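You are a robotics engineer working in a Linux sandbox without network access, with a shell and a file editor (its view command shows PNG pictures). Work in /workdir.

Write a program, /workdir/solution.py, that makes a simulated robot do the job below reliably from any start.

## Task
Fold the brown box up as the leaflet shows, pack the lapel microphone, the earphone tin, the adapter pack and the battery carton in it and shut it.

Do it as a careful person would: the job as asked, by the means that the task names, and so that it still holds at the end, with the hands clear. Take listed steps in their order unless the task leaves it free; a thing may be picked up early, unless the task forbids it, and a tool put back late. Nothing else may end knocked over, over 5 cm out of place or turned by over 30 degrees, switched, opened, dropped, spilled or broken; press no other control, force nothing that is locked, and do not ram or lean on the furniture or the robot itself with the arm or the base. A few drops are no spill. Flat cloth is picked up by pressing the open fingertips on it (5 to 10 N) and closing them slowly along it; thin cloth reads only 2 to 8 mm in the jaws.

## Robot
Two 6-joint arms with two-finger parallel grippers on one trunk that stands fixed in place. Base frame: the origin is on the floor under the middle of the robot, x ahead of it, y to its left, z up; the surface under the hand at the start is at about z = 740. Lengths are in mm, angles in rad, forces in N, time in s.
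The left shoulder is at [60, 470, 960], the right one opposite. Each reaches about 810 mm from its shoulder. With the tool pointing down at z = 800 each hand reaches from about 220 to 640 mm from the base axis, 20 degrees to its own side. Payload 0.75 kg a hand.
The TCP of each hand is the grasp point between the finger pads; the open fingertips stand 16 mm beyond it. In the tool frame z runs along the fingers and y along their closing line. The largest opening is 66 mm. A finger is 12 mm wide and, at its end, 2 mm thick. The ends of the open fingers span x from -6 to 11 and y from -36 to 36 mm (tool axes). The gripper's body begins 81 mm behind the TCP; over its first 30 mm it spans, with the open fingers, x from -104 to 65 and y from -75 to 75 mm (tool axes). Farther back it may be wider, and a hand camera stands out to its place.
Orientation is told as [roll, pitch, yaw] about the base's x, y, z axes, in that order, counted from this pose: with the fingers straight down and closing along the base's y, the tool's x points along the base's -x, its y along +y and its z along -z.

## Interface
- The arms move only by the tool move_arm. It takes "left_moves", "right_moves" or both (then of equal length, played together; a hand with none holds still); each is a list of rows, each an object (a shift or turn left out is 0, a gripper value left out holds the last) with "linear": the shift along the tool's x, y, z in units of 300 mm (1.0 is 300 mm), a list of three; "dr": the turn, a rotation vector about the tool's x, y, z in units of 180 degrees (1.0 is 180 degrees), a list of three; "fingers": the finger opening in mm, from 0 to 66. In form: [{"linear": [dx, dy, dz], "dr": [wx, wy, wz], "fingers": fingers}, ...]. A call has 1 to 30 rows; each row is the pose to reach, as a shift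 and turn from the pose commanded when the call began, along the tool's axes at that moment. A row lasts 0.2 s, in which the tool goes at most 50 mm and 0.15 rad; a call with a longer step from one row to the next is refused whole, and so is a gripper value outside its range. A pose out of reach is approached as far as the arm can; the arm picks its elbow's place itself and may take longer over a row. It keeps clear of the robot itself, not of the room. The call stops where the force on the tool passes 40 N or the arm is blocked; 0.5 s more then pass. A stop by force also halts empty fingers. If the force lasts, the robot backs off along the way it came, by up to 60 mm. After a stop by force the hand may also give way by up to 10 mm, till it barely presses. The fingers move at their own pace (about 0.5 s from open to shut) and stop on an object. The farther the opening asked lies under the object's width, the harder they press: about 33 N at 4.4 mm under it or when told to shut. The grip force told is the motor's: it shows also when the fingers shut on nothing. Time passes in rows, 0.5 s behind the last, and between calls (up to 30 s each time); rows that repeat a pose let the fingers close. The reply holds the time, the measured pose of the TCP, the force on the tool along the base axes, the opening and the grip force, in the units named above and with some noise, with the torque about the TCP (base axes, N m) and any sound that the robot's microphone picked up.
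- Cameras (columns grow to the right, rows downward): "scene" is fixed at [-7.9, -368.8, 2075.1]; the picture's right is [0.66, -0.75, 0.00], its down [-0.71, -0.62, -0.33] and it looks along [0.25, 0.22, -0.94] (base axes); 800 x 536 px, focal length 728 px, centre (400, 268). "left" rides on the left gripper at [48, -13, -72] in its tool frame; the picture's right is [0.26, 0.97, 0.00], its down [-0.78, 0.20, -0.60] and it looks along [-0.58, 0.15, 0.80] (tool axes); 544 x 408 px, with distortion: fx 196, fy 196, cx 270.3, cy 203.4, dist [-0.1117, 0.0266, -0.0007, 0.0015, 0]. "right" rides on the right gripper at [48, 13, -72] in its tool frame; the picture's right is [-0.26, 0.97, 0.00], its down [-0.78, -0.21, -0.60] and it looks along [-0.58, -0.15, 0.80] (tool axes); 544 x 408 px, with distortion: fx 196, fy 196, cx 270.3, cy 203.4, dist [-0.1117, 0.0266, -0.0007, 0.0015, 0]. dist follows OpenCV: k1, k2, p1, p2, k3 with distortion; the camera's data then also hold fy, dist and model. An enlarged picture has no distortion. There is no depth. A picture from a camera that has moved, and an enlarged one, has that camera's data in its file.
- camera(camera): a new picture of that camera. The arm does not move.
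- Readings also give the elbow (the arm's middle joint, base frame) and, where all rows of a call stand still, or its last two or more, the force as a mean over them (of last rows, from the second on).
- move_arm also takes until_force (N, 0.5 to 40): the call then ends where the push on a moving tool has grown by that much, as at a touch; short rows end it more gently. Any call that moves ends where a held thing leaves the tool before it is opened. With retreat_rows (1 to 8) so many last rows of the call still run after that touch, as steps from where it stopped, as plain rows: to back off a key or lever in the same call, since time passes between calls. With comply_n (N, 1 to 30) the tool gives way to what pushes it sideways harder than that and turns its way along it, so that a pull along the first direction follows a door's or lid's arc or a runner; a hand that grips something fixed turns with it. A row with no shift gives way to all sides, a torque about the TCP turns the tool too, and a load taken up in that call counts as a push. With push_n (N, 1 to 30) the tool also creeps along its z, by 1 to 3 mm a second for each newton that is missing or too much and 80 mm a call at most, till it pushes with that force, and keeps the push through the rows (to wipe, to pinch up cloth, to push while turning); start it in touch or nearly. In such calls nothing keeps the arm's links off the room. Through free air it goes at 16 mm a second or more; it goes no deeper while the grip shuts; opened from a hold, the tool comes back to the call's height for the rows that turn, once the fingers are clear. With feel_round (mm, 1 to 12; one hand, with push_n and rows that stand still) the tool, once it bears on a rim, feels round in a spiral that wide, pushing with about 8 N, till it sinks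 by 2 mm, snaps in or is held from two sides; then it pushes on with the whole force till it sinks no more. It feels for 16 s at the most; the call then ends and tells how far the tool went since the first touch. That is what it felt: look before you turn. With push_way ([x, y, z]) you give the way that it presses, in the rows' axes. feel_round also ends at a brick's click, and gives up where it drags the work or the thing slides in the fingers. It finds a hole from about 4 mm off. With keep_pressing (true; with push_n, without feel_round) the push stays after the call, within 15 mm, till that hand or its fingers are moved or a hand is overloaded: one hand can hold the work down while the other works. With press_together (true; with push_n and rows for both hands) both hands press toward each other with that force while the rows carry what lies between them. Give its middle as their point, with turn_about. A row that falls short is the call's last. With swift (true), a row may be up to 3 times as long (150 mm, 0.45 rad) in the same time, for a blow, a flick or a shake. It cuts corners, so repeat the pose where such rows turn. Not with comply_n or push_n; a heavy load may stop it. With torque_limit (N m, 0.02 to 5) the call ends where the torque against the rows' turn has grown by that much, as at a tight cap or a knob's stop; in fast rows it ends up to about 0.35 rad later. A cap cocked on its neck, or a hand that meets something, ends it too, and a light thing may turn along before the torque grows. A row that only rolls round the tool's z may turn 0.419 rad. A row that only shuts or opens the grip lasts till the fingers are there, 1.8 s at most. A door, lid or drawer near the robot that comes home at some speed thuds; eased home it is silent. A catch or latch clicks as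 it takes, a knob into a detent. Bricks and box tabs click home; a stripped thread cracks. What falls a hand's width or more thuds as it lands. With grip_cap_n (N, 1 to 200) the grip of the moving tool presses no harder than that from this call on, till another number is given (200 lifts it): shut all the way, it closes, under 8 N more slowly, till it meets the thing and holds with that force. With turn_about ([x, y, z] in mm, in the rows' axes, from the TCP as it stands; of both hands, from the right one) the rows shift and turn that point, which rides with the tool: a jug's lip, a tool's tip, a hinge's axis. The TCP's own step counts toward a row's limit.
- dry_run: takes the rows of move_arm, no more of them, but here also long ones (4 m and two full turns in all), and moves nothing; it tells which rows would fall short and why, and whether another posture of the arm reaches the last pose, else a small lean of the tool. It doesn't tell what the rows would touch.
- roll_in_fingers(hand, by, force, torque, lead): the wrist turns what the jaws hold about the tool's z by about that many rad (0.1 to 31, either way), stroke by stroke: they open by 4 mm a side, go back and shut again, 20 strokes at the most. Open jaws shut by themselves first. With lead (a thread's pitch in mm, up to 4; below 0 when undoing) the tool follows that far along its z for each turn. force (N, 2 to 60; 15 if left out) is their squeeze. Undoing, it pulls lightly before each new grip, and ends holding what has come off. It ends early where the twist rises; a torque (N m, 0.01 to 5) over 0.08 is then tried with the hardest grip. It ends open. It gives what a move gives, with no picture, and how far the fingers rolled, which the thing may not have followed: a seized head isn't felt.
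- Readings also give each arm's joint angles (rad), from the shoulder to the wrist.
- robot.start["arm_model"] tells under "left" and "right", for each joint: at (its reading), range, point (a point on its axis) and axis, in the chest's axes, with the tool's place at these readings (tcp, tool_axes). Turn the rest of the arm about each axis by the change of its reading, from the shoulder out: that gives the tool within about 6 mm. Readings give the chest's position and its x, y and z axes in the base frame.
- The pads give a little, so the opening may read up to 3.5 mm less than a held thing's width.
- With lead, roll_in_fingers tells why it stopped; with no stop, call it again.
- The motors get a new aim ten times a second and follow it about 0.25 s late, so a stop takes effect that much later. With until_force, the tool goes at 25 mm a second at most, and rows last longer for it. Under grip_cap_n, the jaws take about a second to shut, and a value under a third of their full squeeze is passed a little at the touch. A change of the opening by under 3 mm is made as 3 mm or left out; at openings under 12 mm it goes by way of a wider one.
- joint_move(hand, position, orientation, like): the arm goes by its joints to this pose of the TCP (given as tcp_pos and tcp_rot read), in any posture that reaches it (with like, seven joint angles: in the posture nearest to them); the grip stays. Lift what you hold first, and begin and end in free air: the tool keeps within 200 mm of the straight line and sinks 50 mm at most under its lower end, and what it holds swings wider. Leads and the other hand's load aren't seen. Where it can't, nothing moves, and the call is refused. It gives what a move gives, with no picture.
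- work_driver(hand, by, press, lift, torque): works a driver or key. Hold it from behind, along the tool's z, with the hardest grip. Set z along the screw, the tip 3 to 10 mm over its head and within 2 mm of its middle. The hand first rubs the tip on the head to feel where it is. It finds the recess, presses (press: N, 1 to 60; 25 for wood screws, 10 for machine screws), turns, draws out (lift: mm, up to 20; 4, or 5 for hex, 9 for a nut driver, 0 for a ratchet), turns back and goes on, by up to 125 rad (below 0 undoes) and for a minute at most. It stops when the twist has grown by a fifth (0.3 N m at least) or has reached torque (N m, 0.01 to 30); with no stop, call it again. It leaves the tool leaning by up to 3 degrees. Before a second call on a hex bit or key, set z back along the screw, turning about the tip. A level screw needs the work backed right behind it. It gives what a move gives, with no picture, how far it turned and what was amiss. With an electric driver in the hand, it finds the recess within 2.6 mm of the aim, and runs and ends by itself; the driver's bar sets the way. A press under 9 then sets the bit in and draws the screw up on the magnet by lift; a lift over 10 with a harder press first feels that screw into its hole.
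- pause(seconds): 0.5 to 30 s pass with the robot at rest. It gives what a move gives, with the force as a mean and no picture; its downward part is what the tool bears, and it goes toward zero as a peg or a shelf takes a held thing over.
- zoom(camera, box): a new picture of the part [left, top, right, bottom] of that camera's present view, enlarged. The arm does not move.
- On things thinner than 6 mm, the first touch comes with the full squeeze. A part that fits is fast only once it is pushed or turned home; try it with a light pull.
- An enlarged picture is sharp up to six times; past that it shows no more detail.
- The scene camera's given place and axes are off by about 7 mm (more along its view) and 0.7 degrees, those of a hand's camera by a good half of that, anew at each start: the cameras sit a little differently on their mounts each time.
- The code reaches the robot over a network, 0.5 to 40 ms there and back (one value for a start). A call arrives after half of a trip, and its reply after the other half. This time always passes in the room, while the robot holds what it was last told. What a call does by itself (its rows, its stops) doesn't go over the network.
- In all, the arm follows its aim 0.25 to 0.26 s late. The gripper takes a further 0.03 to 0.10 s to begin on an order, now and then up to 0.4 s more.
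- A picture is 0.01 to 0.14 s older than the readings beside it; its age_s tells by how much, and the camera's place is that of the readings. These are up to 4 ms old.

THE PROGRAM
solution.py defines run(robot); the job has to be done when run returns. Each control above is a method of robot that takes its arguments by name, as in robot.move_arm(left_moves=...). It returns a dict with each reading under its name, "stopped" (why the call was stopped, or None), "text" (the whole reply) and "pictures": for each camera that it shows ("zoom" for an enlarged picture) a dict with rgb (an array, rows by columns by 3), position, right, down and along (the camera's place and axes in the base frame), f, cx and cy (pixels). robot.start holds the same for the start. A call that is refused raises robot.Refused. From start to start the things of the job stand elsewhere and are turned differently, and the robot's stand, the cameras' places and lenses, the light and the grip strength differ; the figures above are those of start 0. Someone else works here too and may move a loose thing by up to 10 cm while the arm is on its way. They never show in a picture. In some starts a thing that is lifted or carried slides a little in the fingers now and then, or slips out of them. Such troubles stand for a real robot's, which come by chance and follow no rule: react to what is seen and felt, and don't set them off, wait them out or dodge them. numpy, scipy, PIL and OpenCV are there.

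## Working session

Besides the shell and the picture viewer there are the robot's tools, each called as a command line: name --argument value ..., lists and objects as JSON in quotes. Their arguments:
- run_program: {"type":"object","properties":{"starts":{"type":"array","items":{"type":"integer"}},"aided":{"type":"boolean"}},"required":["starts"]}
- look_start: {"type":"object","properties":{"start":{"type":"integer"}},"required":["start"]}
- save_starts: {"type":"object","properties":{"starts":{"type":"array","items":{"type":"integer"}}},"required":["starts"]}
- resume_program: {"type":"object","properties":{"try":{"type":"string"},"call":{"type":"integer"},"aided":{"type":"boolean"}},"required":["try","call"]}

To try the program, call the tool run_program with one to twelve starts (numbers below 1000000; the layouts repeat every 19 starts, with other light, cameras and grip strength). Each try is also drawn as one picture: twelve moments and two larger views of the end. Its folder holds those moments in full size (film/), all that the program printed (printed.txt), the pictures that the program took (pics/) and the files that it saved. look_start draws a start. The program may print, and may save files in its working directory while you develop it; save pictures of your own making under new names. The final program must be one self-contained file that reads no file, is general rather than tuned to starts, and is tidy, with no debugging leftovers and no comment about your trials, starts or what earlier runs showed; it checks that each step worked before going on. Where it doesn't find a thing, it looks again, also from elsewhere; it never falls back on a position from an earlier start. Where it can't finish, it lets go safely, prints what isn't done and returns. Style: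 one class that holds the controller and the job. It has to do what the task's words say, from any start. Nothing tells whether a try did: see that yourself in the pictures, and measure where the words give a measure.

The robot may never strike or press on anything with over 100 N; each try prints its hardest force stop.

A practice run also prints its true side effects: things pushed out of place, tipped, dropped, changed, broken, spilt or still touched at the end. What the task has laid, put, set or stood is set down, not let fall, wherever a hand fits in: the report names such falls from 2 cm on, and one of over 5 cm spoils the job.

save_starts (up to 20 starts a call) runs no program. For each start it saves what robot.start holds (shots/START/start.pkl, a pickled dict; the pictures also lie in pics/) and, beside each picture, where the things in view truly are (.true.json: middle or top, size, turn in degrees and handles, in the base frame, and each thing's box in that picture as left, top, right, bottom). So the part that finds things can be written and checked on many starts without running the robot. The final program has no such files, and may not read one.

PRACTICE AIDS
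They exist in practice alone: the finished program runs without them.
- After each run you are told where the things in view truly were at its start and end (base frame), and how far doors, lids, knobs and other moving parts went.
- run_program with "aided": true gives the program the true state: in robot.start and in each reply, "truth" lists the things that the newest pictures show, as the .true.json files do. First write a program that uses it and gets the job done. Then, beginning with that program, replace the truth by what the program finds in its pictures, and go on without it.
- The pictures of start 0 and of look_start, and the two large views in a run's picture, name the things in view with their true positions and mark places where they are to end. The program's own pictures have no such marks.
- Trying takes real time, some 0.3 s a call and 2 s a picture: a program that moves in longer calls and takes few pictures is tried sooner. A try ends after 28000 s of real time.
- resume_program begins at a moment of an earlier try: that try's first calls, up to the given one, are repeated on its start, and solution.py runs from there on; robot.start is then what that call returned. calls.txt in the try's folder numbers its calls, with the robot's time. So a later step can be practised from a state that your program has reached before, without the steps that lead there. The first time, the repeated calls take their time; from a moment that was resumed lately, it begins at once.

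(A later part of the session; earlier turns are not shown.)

```bash
cd /workdir; cat src/a_geom.py src/b_blank.py
```

```text
import re
from collections import namedtuple
from functools import cache, partial

import cv2
import numpy as np
from scipy.interpolate import interp1d
from scipy.ndimage import gaussian_filter, map_coordinates
from scipy.optimize import least_squares
from scipy.spatial.transform import Rotation

# ---------------------------------------------------------------- rigid motions

DOWN = np.diag([-1.0, 1.0, -1.0])


def rx(a):
    c, s = np.cos(a), np.sin(a)
    return np.array([[1, 0, 0], [0, c, -s], [0, s, c]])


def ry(a):
    c, s = np.cos(a), np.sin(a)
    return np.array([[c, 0, s], [0, 1, 0], [-s, 0, c]])


def rz(a):
    c, s = np.cos(a), np.sin(a)
    return np.array([[c, -s, 0], [s, c, 0], [0, 0, 1]])


def rotvec(R):
    return Rotation.from_matrix(R).as_rotvec()


def rotmat(w):
    return cv2.Rodrigues(np.asarray(w, float))[0]


def pose(R, p):
    T = np.eye(4)
    T[:3, :3] = R
    T[:3, 3] = p
    return T


def shift(p):
    return pose(np.eye(3), p)


def inv(T):
    return pose(T[:3, :3].T, -T[:3, :3].T @ T[:3, 3])


def carry(T, points):
    return np.asarray(points, float) @ T[:3, :3].T + T[:3, 3]


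def unit(v):
    v = np.asarray(v, float)
    return v / np.linalg.norm(v)


def blend(A, B, f):
    turn = rotvec(A[:3, :3].T @ B[:3, :3])
    return pose(A[:3, :3] @ rotmat(f * turn), A[:3, 3] + f * (B[:3, 3] - A[:3, 3]))


def apart(A, B):
    """Distance in mm and angle in rad between two poses."""
    return np.linalg.norm(A[:3, 3] - B[:3, 3]), np.linalg.norm(rotvec(A[:3, :3].T @ B[:3, :3]))


def nudged(T, x):
    """T shifted by x[:3] and turned by x[3:], a turn counting as mm at a lever of 200 mm."""
    return pose(rotmat(x[3:6] / 200) @ T[:3, :3], T[:3, 3] + x[:3])


def spread(values, along):
    """Values in between those of a list, at fractional indices."""
    return interp1d(np.arange(len(values)), np.asarray(values, float), axis=0)(along)


def yaw_of(T):
    return np.arctan2(T[1, 0], T[0, 0])


# ---------------------------------------------------------------- the arms

HANDS = ("left", "right")
MIRROR = {"left": -1.0, "right": 1.0}
SHOULDER = {"left": np.array([60.0, 470.0, 960.0]), "right": np.array([60.0, -470.0, 960.0])}
UPPER_ARM, FOREARM, WRIST_TO_TCP = np.array([60.0, 0.0, 300.0]), 300.0, 199.7
JOINT_LOW = np.array([-3.05, -1.81, 0.04, -3.05, -1.83, -3.05])
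JOINT_HIGH = np.array([3.05, 1.22, 3.10, 3.05, 2.19, 3.05])
TIP = shift([2.5, 0.0, 16.0])          # the middle between the fingertips, from the TCP
HALF_TIP = 5.7                         # half a fingertip's width
FINGER_RAKE = 6.0                      # degrees that a finger's inner face leans back
FINGER = np.array([[x * (HALF_TIP + 0.3 * s), y, -s] for s in np.arange(0, 60, 0.5)      # its edges, from its tip
                   for x in (-1, 1) for y in (0.105 * s, 2 + 0.443 * s)])
HAND = np.array([[x, s * y, z] for s in (-1, 1) for x, y, z in      # corners of the rail and the cameras, from the fingertips
                 [(-25, 76, -90), (20, 76, -90), (-25, 76, -115), (20, 76, -115), (-107, 25, -119), (-107, 25, -144),
                  (-65, 25, -162), (63, 25, -84), (63, 25, -109)]])
STAND = (180.0, 835.0)                 # x and z of the front top edge of the robot's own stand


def links(hand, q):
    """Pose of the TCP, and a point on each joint's axis with that axis."""
    s, shoulder = MIRROR[hand], SHOULDER[hand]
    R1 = rz(s * q[0])
    elbow = shoulder + R1 @ ry(q[1]) @ UPPER_ARM
    R3 = R1 @ ry(q[1] + q[2])
    wrist = elbow + FOREARM * R3[:, 2]
    R4 = R3 @ rz(s * q[3])
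    R6 = R4 @ ry(q[4]) @ rz(s * q[5])
    points = np.array([shoulder, shoulder, elbow, wrist, wrist, wrist])
    axes = np.array([[0, 0, s], R1[:, 1], R1[:, 1], s * R3[:, 2], R4[:, 1], s * R6[:, 2]])
    return pose(R6, wrist + WRIST_TO_TCP * R6[:, 2]), points, axes


def forward(hand, q):
    return links(hand, q)[0]


def inverse(hand, T):
    """Joint angles for a pose of the TCP (elbow up, wrist unflipped), or None out of reach."""
    s = MIRROR[hand]
    w = T[:3, 3] - WRIST_TO_TCP * T[:3, 2] - SHOULDER[hand]
    upper, crook = np.linalg.norm(UPPER_ARM), np.arctan2(UPPER_ARM[0], UPPER_ARM[2])
    c = (w @ w - upper ** 2 - FOREARM ** 2) / (2 * upper * FOREARM)
    if abs(c) > 1:
        return None
    bend, q1 = np.arccos(c), np.arctan2(w[1], w[0])
    lean = np.arctan2(np.hypot(w[0], w[1]), w[2]) - np.arctan2(FOREARM * np.sin(bend), upper + FOREARM * c)
    M = (rz(q1) @ ry(lean + bend)).T @ T[:3, :3]
    return np.array([s * q1, lean - crook, bend + crook, s * np.arctan2(M[1, 2], M[0, 2]),
                     np.arccos(np.clip(M[2, 2], -1, 1)), s * np.arctan2(M[2, 1], -M[2, 0])])


def jacobian(hand, q):
    """How the fingertips' middle shifts (mm) with each joint (rad)."""
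    T, points, axes = links(hand, q)
    return np.cross(axes, (T @ TIP)[:3, 3] - points).T


def lag(hand, q, way):
    """By how much the joints stay behind their aim, from friction (`way` says where each last
    turned, from -1 to 1) and from the arm's weight."""
    reach = np.linalg.norm((links(hand, q)[1][3] - SHOULDER[hand])[:2]) / 500
    friction = np.array([0.12, 0.2 + 0.66 * reach, 0.4, 0.15, 0.18, 0.17])
    return np.radians(way * friction - [0, 1.05 * reach - 0.55, 0, -0.35 * MIRROR[hand], 0.2, 0])


def ease(hand, tip):
    """How far a pose of the fingertips lies inside the arm's comfortable range; below 0 outside."""
    q = inverse(hand, tip @ inv(TIP))
    if q is None:
        return -30.0 - np.linalg.norm(carry(tip, [0, 0, -WRIST_TO_TCP - TIP[2, 3]]) - SHOULDER[hand]) / 100
    return np.degrees(min((q - JOINT_LOW).min() - 0.12, (JOINT_HIGH - q).min() - 0.12, q[2] - 0.75, q[4] - 0.26))


def arm_shapes(hand, q):
    """Convex shapes, as lists of points, that hold the upper arm, the forearm and the hand."""
    T, (shoulder, _, elbow, wrist, *_), _ = links(hand, q)
    cube = 45 * (np.indices((2, 2, 2)).reshape(3, -1).T * 2 - 1)
    gripper = carry(T @ TIP, np.r_[1.1 * HAND, cube / [3, 1, 9]])
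    return [np.r_[shoulder + 1.5 * cube, elbow + cube], np.r_[elbow + cube, wrist + cube], np.r_[wrist + cube, gripper]]


def aim(lean, heading, roll):
    """Tool axes: the fingers point `lean` degrees off straight down, toward `heading` (degrees
    from +x); with roll 0 they close along y and with roll 90 along x, before the lean."""
    h = np.radians(heading)
    return rotmat(np.radians(lean) * np.array([np.sin(h), -np.cos(h), 0])) @ rz(np.radians(roll)) @ DOWN


def hold(lean_x, lean_y, roll):
    """Tool axes: upright and rolled, then with the fingers leant toward +x and +y (degrees)."""
    z = unit([np.tan(np.radians(lean_x)), np.tan(np.radians(lean_y)), -1])
    level = rz(np.radians(roll))[:, 0]
    y = unit(np.cross(level, z))
    return np.column_stack([np.cross(y, z), y, z])


# ---------------------------------------------------------------- the blank
# Box frame: origin on the table under the middle of the floor panel, x across the blank and away
# from the robot, y along it toward the lid, z up.

TABLE = 740.0
CARD = 2.8
HALF_OUTLINE = [(76, 355.5), (87.7, 314.8), (93, 314.8), (93, 308), (133.3, 292.2), (133.3, 192.4),
                (122.5, 171.6), (109, 155.3), (99.5, 149.5), (93, 147.6), (93, 141.7), (97, 141.7), (97, 89),
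                (100, 89), (100, 145.2), (134.4, 145.2), (143.8, 126), (143.8, 88.8), (145.6, 88.8),
                (145.6, -88.6), (143.8, -88.6), (143.8, -127.2), (134, -147.2), (100, -147.2), (100, -141),
                (94.2, -141), (90.8, -193.3), (70, -193.3), (69, -196.3), (37.5, -196.3), (36.5, -193.3)]
OUTLINE = np.array(HALF_OUTLINE + [(-x, y) for x, y in HALF_OUTLINE[::-1]])


def mirrored(half):
    return half + [(-x, y) for x, y in half[::-1]]


# Each panel: the panel it hangs on, a point of its crease, the way from there to its free edge
# (degrees from +x) and its corners, all as they lie in the flat blank.
PANELS = {
    "floor": (None, (0, 0), 0, mirrored([(96.5, 91.6), (96.5, -91.6)])),
    "front wall": ("floor", (0, -91.6), -90, mirrored([(98, -91.6), (98, -140.5)])),
    "wall top": ("front wall", (0, -140.5), -90, mirrored([(94.2, -140.5), (94, -147.4)])),
    "inner wall": ("wall top", (0, -147.4), -90, mirrored([(94, -147.4), (90.8, -193.3)])),
    "back wall": ("floor", (0, 91.6), 90, mirrored([(97, 140.5), (97, 91.6)])),
    "lid": ("back wall", (0, 140.5), 90, mirrored([(92.5, 314), (92.5, 140.5)])),
    "flap": ("lid", (0, 314), 90, mirrored([(76, 355.5), (88, 314)])),
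}
ENDS = {"near": -1, "far": 1}
for end, s in ENDS.items():
    for name, parent, crease, way, corners in [
            ("side", "floor", (96.5, 0), 90 - 90 * s, [(145.6, 88.6), (145.6, -88.6), (96.5, -88.6), (96.5, 88.6)]),
            ("front ear", end + " side", (122, -88.3), -90, [(143.8, -88.3), (143.8, -127.2), (134, -147.2), (100, -147.2), (100, -88.3)]),
            ("back ear", end + " side", (122, 88.3), 90, [(134.4, 145.2), (143.8, 126), (143.8, 88.3), (100, 88.3), (100, 145.2)]),
            ("wing", "lid", (92, 227), 90 - 90 * s, [(133.3, 292.2), (133.3, 192.4), (122.5, 171.6), (109, 155.3), (99.5, 149.5), (92, 147.6), (92, 308.4)])]:
        PANELS[f"{end} {name}"] = (parent, (s * crease[0], crease[1]), way, [(s * x, y) for x, y in corners[::s]])


@cache
def crease_of(panel):
    """A crease's frame in the flat blank: x toward the free edge, y along the crease, z up."""
    _, point, way, _ = PANELS[panel]
    return pose(rz(np.radians(way)), [*point, CARD / 2])


def width_of(panel):
    """From a panel's crease to its free edge."""
    return carry(inv(crease_of(panel)), [(x, y, 0) for x, y in PANELS[panel][3]])[:, 0].max()


def folded(angles):
    """For each panel, the motion from the flat blank to where these fold angles (degrees) put it."""
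    motions = {"floor": np.eye(4)}
    for panel, (parent, *_) in PANELS.items():
        if parent:
            crease = crease_of(panel)
            motions[panel] = motions[parent] @ crease @ pose(ry(-np.radians(angles[panel])), 0) @ inv(crease)
    return motions


def outline_samples(step=5.0):
    """Points along the flat blank's rim (box frame) with their outward normals."""
    points, normals = [], []
    for a, b in zip(OUTLINE, np.roll(OUTLINE, -1, 0)):
        length = np.linalg.norm(b - a)
        in_slit = a[0] == b[0] and 96 < abs(a[0]) < 101
        if length > 10 and not in_slit:
            t = (b - a) / length
            for f in np.linspace(3, length - 3, max(int(length / step), 2)):
                points.append([*(a + t * f), 0.0])
                normals.append([-t[1], t[0], 0.0])
    return np.array(points), np.array(normals)


# ---------------------------------------------------------------- pictures


def camera_pose(picture):
    u, _, vt = np.linalg.svd(np.column_stack([picture["right"], picture["down"], picture["along"]]))
    return pose(u @ vt, picture["position"])


def project(picture, camera, points):
    d = (points - camera[:3, 3]) @ camera[:3, :3]
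    z = np.maximum(d[..., 2], 1e-3)
    x, y = d[..., 0] / z, d[..., 1] / z
    if "dist" in picture:
        k1, k2, p1, p2, k3 = picture["dist"]
        r = np.minimum(x * x + y * y, 9)
        g = 1 + r * (k1 + r * (k2 + r * k3))
        x, y = x * g + 2 * p1 * x * y + p2 * (r + 2 * x * x), y * g + p1 * (r + 2 * y * y) + 2 * p2 * x * y
    return np.stack([picture["cx"] + picture["f"] * x, picture["cy"] + picture.get("fy", picture["f"]) * y], -1)


def sample(image, pixels):
    return map_coordinates(image, [pixels[..., 1] - 0.5, pixels[..., 0] - 0.5], order=1, mode="nearest")


def from_above(picture, camera, frame, xs, ys):
    """The picture laid on the xy plane of `frame`: row i is xs[i], column j is ys[j]."""
    x, y = np.meshgrid(xs, ys, indexing="ij")
    px = project(picture, camera, carry(frame, np.stack([x, y, 0 * x], -1))).astype(np.float32) - 0.5
    return cv2.remap(picture["rgb"], px[..., 0], px[..., 1], cv2.INTER_LINEAR)


def warmth(rgb):
    """Red against blue, whatever the brightness: about 0.3 on the card and 0 on the table."""
    a = rgb.astype(np.float32)
    return (a[..., 0] - a[..., 2]) / (a[..., 0] + a[..., 2] + 25)


def search_blank(picture, camera):
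    """Coarse pose of the flat blank on the table, and how well it matches (1 is perfect)."""
    cell = 4.0
    xs, ys = np.arange(-100, 1100, cell), np.arange(-700, 800, cell)
    top = from_above(picture, camera, shift([0, 0, TABLE + CARD]), xs, ys)
    warm = warmth(top)
    lit = top.mean(2) > 45
    warm -= np.median(warm[lit & (abs(xs - 500) < 250)[:, None] & (abs(ys) < 450)[None]].clip(max=0.12))
    score = (np.clip((warm - 0.09) / 0.04, -1, 1) * np.where(lit, 1, 0.3)).astype(np.float32)
    best, mid = (-np.inf,), 100
    for yaw in np.radians(np.arange(-50, 51, 2)):
        shape = np.zeros((2 * mid + 1, 2 * mid + 1), np.uint8)
        cv2.fillPoly(shape, [np.round((OUTLINE @ rz(yaw)[:2, :2].T)[:, ::-1] / cell + mid).astype(np.int32)], 1)
        ring = cv2.dilate(shape, np.ones((9, 9), np.uint8)) - shape
        match = cv2.matchTemplate(score, (shape / shape.sum() - ring / ring.sum()).astype(np.float32), cv2.TM_CCORR)
        i, j = np.unravel_index(match.argmax(), match.shape)
        best = max(best, (match[i, j] / 2, yaw, xs[i + mid], ys[j + mid]))
    return pose(rz(best[1]), [best[2], best[3], TABLE]), best[0]


def fit_rim(picture, camera, trust=0.01):
    """Refines a camera's pose in the box frame on the flat blank's rim; `trust` is how many pixels
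    a shift of the camera by 1 mm counts. Gives the pose and its covariance, or None."""
    points, normals = outline_samples()
    rgb = picture["rgb"].astype(np.float32)
    brown, light = gaussian_filter(rgb[..., 0] - rgb[..., 2], 0.6), rgb.mean(2)
    height, width = light.shape
    x = np.zeros(6)
    for reach in (24, 16, 10, 6, 4, 3, 3):
        T = nudged(camera, x)
        facing = ((T[:3, 3] - points) * normals).sum(1) > 0
        rim = points + np.outer(np.where(facing, 0, CARD), [0, 0, 1])
        px = project(picture, T, rim)
        along = project(picture, T, rim + np.cross(normals, [0, 0, 1])) - px
        n = np.c_[-along[:, 1], along[:, 0]] / (np.linalg.norm(along, axis=1)[:, None] + 1e-9)
        n *= np.sign(((project(picture, T, rim + normals) - px) * n).sum(1))[:, None]
        steps = np.arange(-reach - 3, reach + 3.01, 0.5)
        line = px[:, None] + steps[None, :, None] * n[:, None]
        b, lum = sample(brown, line), sample(light, line)
        fall = (b[:, :-4] - b[:, 4:])[:, 4:-4]
        i, k = np.arange(len(px)), np.clip(fall.argmax(1), 1, fall.shape[1] - 2)
        before, peak, after = fall[i, k - 1], fall[i, k], fall[i, k + 1]
        offset = steps[k + 6] + 0.5 * np.clip(0.5 * (before - after) / np.minimum(before - 2 * peak + after, -1e-6), -1, 1)
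        ok = (px > 4).all(1) & (px < [width - 4, height - 4]).all(1) & ((rim - T[:3, 3]) @ T[:3, 2] > 20)
        ok &= (peak > 8) & (lum[i, k + 12] > 0.55 * lum[i, k]) & (b[i, k + 12] < b[i, k] - 0.2 * lum[i, k])
        if ok.sum() < 30:
            return None
        seen = (px + offset[:, None] * n)[ok]

        def misses(x):
            off = ((project(picture, nudged(camera, x), rim[ok]) - seen) * n[ok]).sum(1)
            return np.r_[off, np.tile(trust * x[:3] / 10, 100), 0.01 * x[3:]]

        fit = least_squares(misses, x, loss="cauchy", f_scale=max(reach / 8, 0.4))
        x = fit.x
    if (abs(fit.fun[:ok.sum()]) < 0.8).mean() < 0.75:
        return None
    return nudged(camera, x), 0.25 * np.linalg.inv(fit.jac.T @ fit.jac)


FINGER_ENDS = [np.array([[-2.8, s * 33.2, 16], [8.4, s * 33.2, 16], [8.4, s * 35, 16]]) for s in (1, -1)]


def fingertip_bounds(pictures, mount):
    """For each open fingertip in a hand camera's view: some directions, and how far it reaches along them."""
    light = np.sort([p["rgb"].mean(2) for p in pictures], axis=0)[-2].astype(np.float32)
    fine = cv2.resize(light, None, fx=4, fy=4, interpolation=cv2.INTER_CUBIC)
    rows, columns = np.indices(fine.shape)
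    bounds = []
    for end in FINGER_ENDS:
        middle = end.mean(0)
        tip, root = project(pictures[0], mount, np.array([middle, middle * [1, 1.1, 0]]))
        near = np.hypot(columns / 4 - tip[0], rows / 4 - tip[1]) < 30
        dark = near & (fine < np.percentile(fine[near], [4, 80]).mean())
        _, labels, stats, _ = cv2.connectedComponentsWithStats(dark.astype(np.uint8))
        finger = labels == 1 + stats[1:, cv2.CC_STAT_AREA].argmax()
        ways = np.array([rz(a)[:2, :2] @ unit(tip - root) for a in np.radians([-50, -25, 0, 25, 50])])
        bounds.append((ways, ((np.c_[columns[finger], rows[finger]] + 0.5) / 4 @ ways.T).max(0)))
    return bounds



def free_strip(picture, camera, box):
    """The table's edge in front of the flat blank and the foot of the leaflet's stand behind it, each as x at y = 0 and a slope."""
    cell = 2.0
    xs, ys = np.arange(120, 900, cell), np.arange(-420, 420, cell)
    light = np.log(from_above(picture, camera, shift([0, 0, TABLE]), xs, ys).mean(2) + 12)
    blank = np.zeros(light.shape, np.uint8)
    corners = carry(box, np.c_[OUTLINE, 0 * OUTLINE[:, 0]])
    cv2.fillPoly(blank, [np.round((corners[:, 1::-1] - [ys[0], xs[0]]) / cell).astype(np.int32)], 1)
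    rise = gaussian_filter(light, (1, 3), order=(1, 0)) * (cv2.dilate(blank, np.ones((7, 7), np.uint8)) == 0)

    def lines(image, starts, span, slopes):
        y = np.arange(*span, 6.0)
        x = starts[:, None, None] + np.outer(slopes, y)
        return map_coordinates(image, [(x - xs[0]) / cell, (0 * x + y - ys[0]) / cell], order=1)

    starts, slopes = np.arange(160, box[0, 3] - 60, cell), np.linspace(-0.06, 0.06, 25)
    i, j = divmod(lines(rise, starts, (-410, 410), slopes).mean(2).argmax(), len(slopes))
    edge = starts[i], slopes[j]
    starts, slopes = np.arange(box[0, 3] + 130, 820, cell), np.linspace(-0.36, 0.36, 73)
    strength = np.percentile(lines(abs(rise), starts, (-120, 170), slopes), 35, axis=2)
    first = np.argmax(strength.max(1) > 0.4 * strength.max())
    i, j = np.unravel_index(strength[first:first + 5].argmax(), (5, len(slopes)))
    return edge, (starts[first + i], slopes[j])
```

```bash
cd /workdir; cat src/c_core.py
```

```text
# ---------------------------------------------------------------- the controller and the job

JOINT_STIFFNESS = np.array([90.0, 250.0, 230.0, 45.0, 140.0, 15.0]) * 1000      # N mm a rad
JOINT_ERROR = np.radians([1.2, 0.4, 0.5, 2.0, 1.5, 1.2])
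MOUNT_ERROR = np.array([3.0, 3.0, 6.0, 2.5, 2.5, 2.5])
FRONT = ("front wall", "wall top", "inner wall")
LOCKED = {"front wall": 89.5, "wall top": 80.0, "inner wall": 99.0, "near side": 90.0, "far side": 90.0,
          "near front ear": 89.5, "far front ear": 89.5}
ROLL = [(62, 55, 16), (72, 66, 18), (78, 78, 20), (82, 90, 30), (84, 90, 45), (86, 90, 60), (88, 90, 75)]
PARKED = {hand: pose(aim(0, 0, 0), [300, -520 * MIRROR[hand], 1000]) for hand in HANDS}


class GiveUp(Exception):
    """A step that can't be done."""


class Upset(Exception):
    """Something is not as the step under way took it to be."""


class BoxPacker:
    def __init__(self, robot):
        self.robot = robot
        self.reply = robot.start
        self.scene = robot.start["pictures"]["scene"]
        self.scene_camera = camera_pose(self.scene)
        self.command = {h: self.read_pose(h) for h in HANDS}
        self.wanted = {h: self.read_joints(h) for h in HANDS}
        self.trim = {h: np.zeros(3) for h in HANDS}
        self.way = {h: np.zeros(6) for h in HANDS}
        self.push = {h: np.zeros(3) for h in HANDS}
        self.zero = {h: np.zeros(6) for h in HANDS}
        self.mount = {h: inv(self.read_pose(h)) @ camera_pose(robot.start["pictures"][h]) for h in HANDS}
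        self.told_mount = dict(self.mount)
        self.holder = None
        self.carrying = False
        self.sounds = ""
        self.box = None
        self.table_edge = self.leaflet = None
        self.goods = {}
        self.first_seen = {}
        self.set_down = set()
        self.angle = dict.fromkeys(FOLDS, 0.0)
        self.seen = dict(self.angle)
        self.locked = ()
        self.place = None

    # -------- readings

    def take(self, reply):
        self.reply = reply
        self.sounds += str(reply.get("heard", ""))

    def read_pose(self, hand):
        roll, pitch, yaw = self.reply[hand + "_tcp_rot"]
        return pose(rz(yaw) @ ry(pitch) @ rx(roll) @ DOWN, self.reply[hand + "_tcp_pos"])

    def read_joints(self, hand):
        told = np.delete(self.reply[hand + "_joint angles"], 2)
        finer = inverse(hand, self.read_pose(hand))
        return finer if finer is not None and abs(finer - told).max() < 0.01 else told

    def tip(self, hand):
        """Where the fingertips truly are."""
        return forward(hand, self.read_joints(hand) + self.zero[hand]) @ TIP

    def target(self, hand):
        """Where the fingertips were last sent."""
        return forward(hand, self.wanted[hand] + self.zero[hand]) @ TIP

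    def joints_for(self, hand, tip):
        q = inverse(hand, tip @ inv(TIP))
        if q is None or (q - self.zero[hand] < JOINT_LOW).any() or (q - self.zero[hand] > JOINT_HIGH).any():
            raise GiveUp(f"the {hand} hand can't reach {tip[:3, 3].round()}")
        return q - self.zero[hand]

    # -------- moving

    def send(self, joints, fingers=None, push=None, **options):
        """Plays lists of joint angles. Each joint is led by its lag and by what it
        takes for the fingertips to push with the force given. Openings and forces are given for
        each row or once for all; a force given once is taken up evenly."""
        count = max(len(qs) for qs in joints.values())
        forces = {}
        for hand in joints:
            force = np.asarray((push or {}).get(hand, self.push[hand]), float)
            forces[hand] = force if force.ndim == 2 else np.linspace(self.push[hand], force, count + 1)[1:]
        if self.holder and self.holder not in joints:
            forces[self.holder] = [0, 0, self.push[self.holder][2]] - sum(forces.values()) * [1, 1, 0]
            joints = {**joints, self.holder: [self.wanted[self.holder]]}
        rows = [{} for _ in range(count)]
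        for hand, qs in joints.items():
            openings = np.broadcast_to((fingers or {}).get(hand), count)
            for row, q, force, opening in zip(rows, list(qs) + [qs[-1]] * count, forces[hand], openings):
                self.way[hand] = np.clip(self.way[hand] + (q - self.wanted[hand]) / np.radians(0.1), -1, 1)
                self.wanted[hand], self.push[hand] = q, force
                lead = lag(hand, q, self.way[hand]) + force @ jacobian(hand, q) / JOINT_STIFFNESS
                row[hand] = (shift(self.trim[hand]) @ forward(hand, q + lead), opening)
        self.play(rows, options)

    def play(self, rows, options):
        """Plays rows that give a pose and an opening for each moving hand. Card that slides out of
        the jaws stops a call as a lost load does; the rows then go on."""
        while rows:
            steps, last = [], self.command
            for i, row in enumerate(rows):
                parts = int(max(max(np.divide(apart(last[h], T), (49, 0.145))) for h, (T, _) in row.items())) + 1
                steps += [(i + (k + 1) // parts, {h: (blend(last[h], T, (k + 1) / parts), opening) for h, (T, opening) in row.items()})
                          for k in range(parts)]
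                last = {h: T for h, (T, _) in row.items()}
            steps, call = steps[:20], {h + "_moves": [] for h in rows[0]}
            for _, row in steps:
                for hand, (T, opening) in row.items():
                    step = inv(self.command[hand]) @ T
                    call[hand + "_moves"].append({"linear": (step[:3, 3] / 300).tolist(), "dr": (rotvec(step[:3, :3]) / np.pi).tolist(),
                                                  **({} if opening is None else {"fingers": float(opening)})})
            self.take(self.robot.move_arm(**call, **options))
            stop = self.reply["stopped"] or ("out of reach" if "out of reach" in self.reply["text"] else "")
            if not stop:
                self.command = {**self.command, **{h: T for h, (T, _) in steps[-1][1].items()}}
                rows = rows[steps[-1][0]:]
                continue
            self.stop_note()
            self.command = {h: self.read_pose(h) for h in HANDS}
            if "left the tool" in stop and not self.carrying:
                rows = rows[steps[int(re.search(r"row (\d+)", stop).group(1)) - 1][0]:] or rows[-1:]
                continue
            for hand in set(HANDS) - {self.holder}:
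                self.wanted[hand] = self.read_joints(hand)
                self.push[hand], self.trim[hand], self.way[hand] = np.zeros(3), np.zeros(3), np.zeros(6)
            raise Upset(stop)

    def swing(self, fingers=None, **tips):
        """Takes hands to poses by the shortest turn of their joints."""
        ends = {h: self.joints_for(h, T) for h, T in tips.items()}
        self.trim.update({h: np.zeros(3) for h in tips})
        count = max(int(max(abs(q - self.wanted[h]) / [0.07, 0.07, 0.09, 0.13, 0.13, 0.14])) + 1 for h, q in ends.items())
        self.send({h: np.linspace(self.wanted[h], q, count + 1)[1:] for h, q in ends.items()}, fingers)

    def glide(self, speed=100.0, fingers=None, push=None, **paths):
        """Takes hands through poses along straight lines, at `speed` mm a second. Openings and
        forces may be given for each pose."""
        paths = {h: [self.target(h)] + (p if isinstance(p, list) else [p]) for h, p in paths.items()}
        joints, along = {h: [] for h in paths}, []
        for i in range(len(next(iter(paths.values()))) - 1):
            gaps = [apart(p[i], p[i + 1]) for p in paths.values()]
            count = int(max(max(mm, 120 * rad) for mm, rad in gaps) / (0.2 * speed)) + 1
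            along += [i + (k + 1) / count for k in range(count)]
            for h, p in paths.items():
                joints[h] += [self.joints_for(h, blend(p[i], p[i + 1], (k + 1) / count)) for k in range(count)]
        fingers = {h: spread([w[0], *w], along) if np.ndim(w) else w for h, w in (fingers or {}).items()}
        push = {h: spread([self.push[h], *f], along) if np.ndim(f) == 2 else f for h, f in (push or {}).items()}
        self.send(joints, fingers, push)

    def lean_on(self, **forces):
        """Changes the force (N, base axes) with which hands push where they are."""
        self.send({h: [self.wanted[h]] * 3 for h in forces}, push=forces)

    def settle(self, *hands, within=0.8, tries=4):
        """Corrects the command of hands in free air till they are where they were sent."""
        for _ in range(tries):
            off = [h for h in hands if apart(self.tip(h), self.target(h))[0] > within]
            if not off:
                return
            for h in off:
                miss = (self.target(h) - self.tip(h))[:3, 3]
                turn = self.joints_for(h, shift(miss) @ self.target(h)) - self.wanted[h]
                self.way[h] = np.clip(self.way[h] + turn / np.radians(0.1), -1, 1)
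                self.trim[h] = self.trim[h] + miss
            self.send({h: [self.wanted[h]] for h in off})

    def firmer(self, hand, limit, axes=1):
        """The push, up to `limit` N, that would take a hand under a load to where it was sent."""
        J, miss = jacobian(hand, self.wanted[hand]), (self.target(hand) - self.tip(hand))[:3, 3] * axes
        force = self.push[hand] + 0.9 * np.linalg.solve(J / JOINT_STIFFNESS @ J.T + 0.15 * np.eye(3), miss)
        return force * limit / max(np.linalg.norm(force), limit)

    def follow(self, hand, poses, openings=None, limit=11.0):
        """Takes a hand through poses against a load, pushing harder where it falls behind."""
        for i, T in enumerate(poses):
            self.glide(40, openings and {hand: [openings[i]]}, {hand: self.firmer(hand, limit)}, **{hand: T})
            self.note(hand, f"f{i} {self.push[hand].round()}", self.frame)

    def insist(self, hand, limit=11.0, within=2.5, tries=3):
        """Pushes on till a hand under a load is where it was sent."""
        for _ in range(tries):
            if apart(self.tip(hand), self.target(hand))[0] > within:
                self.lean_on(**{hand: self.firmer(hand, limit)})
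                self.note(hand, f"insist {self.push[hand].round()}", self.frame)

    def grip(self, hand, opening, force=200):
        """Opens or shuts the jaws; they press with `force` N at the most till the next grip."""
        self.send({hand: [self.wanted[hand]] * 3}, {hand: opening}, grip_cap_n=force)
        return self.reply[hand + "_gripper_width"]

    # -------- looking

    def look(self, hand):
        """A hand camera's picture, and the joint angles it was taken at."""
        picture = self.robot.camera(camera=hand)["pictures"][hand]
        return picture, inverse(hand, camera_pose(picture) @ inv(self.told_mount[hand]))

    def look_down(self, points, margin):
        """The scene camera's enlarged view of some points and of `margin` mm round them."""
        px = project(self.scene, self.scene_camera, points)
        size = np.array(self.scene["rgb"].shape[1::-1])
        half = np.ptp(px, axis=0) / 2 + margin * self.scene["f"] / np.linalg.norm(points[0] - self.scene_camera[:3, 3])
        half = size * min((half / size).max(), 0.5)
        middle = np.clip((px.min(0) + px.max(0)) / 2, half, size - half)
        return self.robot.zoom(camera="scene", box=np.r_[middle - half, middle + half].tolist())["pictures"]["zoom"]

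    def box_corners(self, angles=None):
        return on_slabs(slab_motions(self.box, angles or self.angle), slab_points()[0])

    def evidence(self, picture, camera):
        """What in a picture speaks for card. The table's edge and the leaflet's drawings are brown as well."""
        x, y = at_height(camera, rays_of(picture, camera, np.indices(picture["rgb"].shape[1::-1]).T + 0.5), TABLE).transpose(2, 0, 1)
        table = (abs(x - self.table_edge[0] - self.table_edge[1] * y) > 12) & (x < self.leaflet[0] + self.leaflet[1] * y)
        arms = [shape for h in HANDS for shape in arm_shapes(h, self.read_joints(h) + self.zero[h])]
        return card_evidence(picture["rgb"], table, covered(picture, camera, arms if camera is self.scene_camera else []))

    def check_box(self):
        """Makes sure that the box is still where it was last seen."""
        picture = self.look_down(self.box_corners(), 40)
        box, _ = fit_box(picture, self.scene_camera, self.evidence(picture, self.scene_camera), self.box, [self.angle], [])
        self.check_note(picture, box)
        if np.greater(apart(box, self.box), (8, 0.07)).any():
            raise Upset("the box has moved")

    def see(self, *outcomes):
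        """Finds the box's pose and fold angles anew. They may be as last seen, as the step since
        then meant them to be, or as in another of its possible outcomes."""
        guesses = [dict(self.angle), self.seen] + [{**self.angle, **outcome} for outcome in outcomes]
        loose = [fold for fold in FOLDS if fold not in self.locked and any(abs(guess[fold]) > 1.5 for guess in guesses)]
        results = []
        for margin, folds in ((50, loose), (50, loose), (200, loose), (50, FOLDS), (None, FOLDS)):
            if margin:
                picture, camera = self.look_down(np.concatenate([self.box_corners(guess) for guess in guesses]), margin), self.scene_camera
            else:
                picture, camera = self.look_from("right", carry(self.box, [0, 30, 0]), 300)
                self.park()
            evidence = self.evidence(picture, camera)
            box, angle = fit_box(picture, camera, evidence, self.box, guesses, folds)
            results.append((misfit(picture, camera, evidence, box, angle), box, angle))
            self.see_note(picture, camera, guesses, *results[-1])
            steady, self.box = apart(box, self.box)[0] < 40, box
            if steady and results[-1][0] < 0.04:
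                break
        wrong, self.box, self.seen = min(results[::-1], key=lambda result: round(result[0] / 0.04 - 0.5))
        self.angle.update(self.seen)
        if wrong > 0.25:
            raise GiveUp("making out the box")

    def look_from(self, hand, place, distance, style=(15, 0, 0)):
        """A hand camera's picture of a place that the fingers point at, and the camera's pose."""
        self.swing(fingers={hand: 66}, **{hand: self.within_reach(hand, pose(aim(*style), place) @ shift([0, 0, -distance]))})
        return self.look_now(hand)

    def look_now(self, hand):
        picture, q = self.look(hand)
        return picture, forward(hand, q + self.zero[hand]) @ self.mount[hand]

    def find_blank(self):
        self.swing(fingers={h: 66 for h in HANDS}, **PARKED)
        picture = self.robot.camera(camera="scene")["pictures"]["scene"]
        self.box, match = search_blank(picture, self.scene_camera)
        print("blank", self.box[:3, 3], np.degrees(yaw_of(self.box)), match)

    def calibrate(self):
        """Looks at the flat blank with all cameras and works out where it lies, where the cameras
        truly sit and by how much each joint's reading is off."""
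        close = self.look_down(self.box_corners(), 50)
        views, bounds = [], {}
        spots = {"left": [(-90, 60, 110, 20, -40, -40), (-60, 170, 80, 5, -40, 35), (-40, 60, 120, 20, -80, -120),
                          (-80, 0, 70, 30, -30, -80), (-70, 230, 130, 15, -100, -60), (-110, 110, 130, 25, 0, 10)],
                 "right": [(-90, -70, 110, 20, 40, 40), (-70, -110, 80, 10, 40, -30), (-30, -90, 120, 20, 80, 120),
                           (-80, 0, 70, 35, 30, 80), (-60, -170, 130, 15, 90, 60), (-120, -60, 130, 25, 10, -10)]}
        for hand in HANDS:
            pictures = []
            for x, y, z, lean, heading, roll in spots[hand]:
                self.swing(**{hand: self.within_reach(hand, pose(aim(lean, heading, roll), carry(self.box, [x, y, z])))})
                picture, q = self.look(hand)
                pictures.append(picture)
                fit = fit_rim(picture, inv(self.box) @ forward(hand, q) @ self.told_mount[hand])
                print(hand, None if fit is None else np.sqrt(fit[1].diagonal()).max().round(1), end="; ")
                if fit is not None:
                    views.append((hand, q, fit[0], np.linalg.cholesky(np.linalg.inv(fit[1] + 0.3 * np.eye(6))).T))
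            bounds[hand] = (pictures[0], fingertip_bounds(pictures, self.told_mount[hand]))
            self.swing(**{hand: PARKED[hand]})

        def unpack(x):
            box = pose(rz(x[2] / 200) @ self.box[:3, :3], self.box[:3, 3] + [x[0], x[1], 0])
            zero = {h: x[3 + 12 * i:9 + 12 * i] * JOINT_ERROR for i, h in enumerate(HANDS)}
            mount = {h: self.told_mount[h] @ nudged(np.eye(4), x[9 + 12 * i:15 + 12 * i] * MOUNT_ERROR)
                     for i, h in enumerate(HANDS)}
            return box, zero, mount

        def misses(x):
            box, zero, mount = unpack(x)
            out = [x[:3] / 20, x[3:]]
            for hand, q, seen, weight in views:
                T = inv(box) @ forward(hand, q + zero[hand]) @ mount[hand]
                out.append(weight @ np.r_[T[:3, 3] - seen[:3, 3], 200 * rotvec(T[:3, :3] @ seen[:3, :3].T)])
            for hand, (picture, found) in bounds.items():
                for end, (ways, reach) in zip(FINGER_ENDS, found):
                    out.append((project(picture, mount[hand], end) @ ways.T).max(0) - reach)
            return np.concatenate(out)

        fit = least_squares(misses, np.zeros(27), loss="soft_l1", f_scale=2.0)
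        self.box, self.zero, self.mount = unpack(fit.x)
        print("\ncal rms", fit.fun[27:-20].std().round(2), "fingers", fit.fun[-20:].round(1), "box", self.box[:3, 3], np.degrees(yaw_of(self.box)).round(2))
        print({h: np.degrees(z).round(1) for h, z in self.zero.items()}, (fit.x[9:15] * MOUNT_ERROR).round(1), (fit.x[21:27] * MOUNT_ERROR).round(1))
        scene_fit = fit_rim(close, inv(self.box) @ self.scene_camera, 0.3)
        if scene_fit is not None:
            self.scene_camera = self.box @ scene_fit[0]
        self.table_edge, self.leaflet = free_strip(self.robot.camera(camera="scene")["pictures"]["scene"], self.scene_camera, self.box)

    def within_reach(self, hand, tip):
        """The pose, leant away from the shoulder if it would else need a nearly straight arm."""
        out = tip[:3, 3] - SHOULDER[hand]
        more = rotmat(np.radians(1) * unit([out[1], -out[0], 0]))
        for _ in range(45):
            if np.linalg.norm(carry(tip, [0, 0, -WRIST_TO_TCP - TIP[2, 3]]) - SHOULDER[hand]) < 580:
                break
            tip = pose(more @ tip[:3, :3], tip[:3, 3])
        return tip
```

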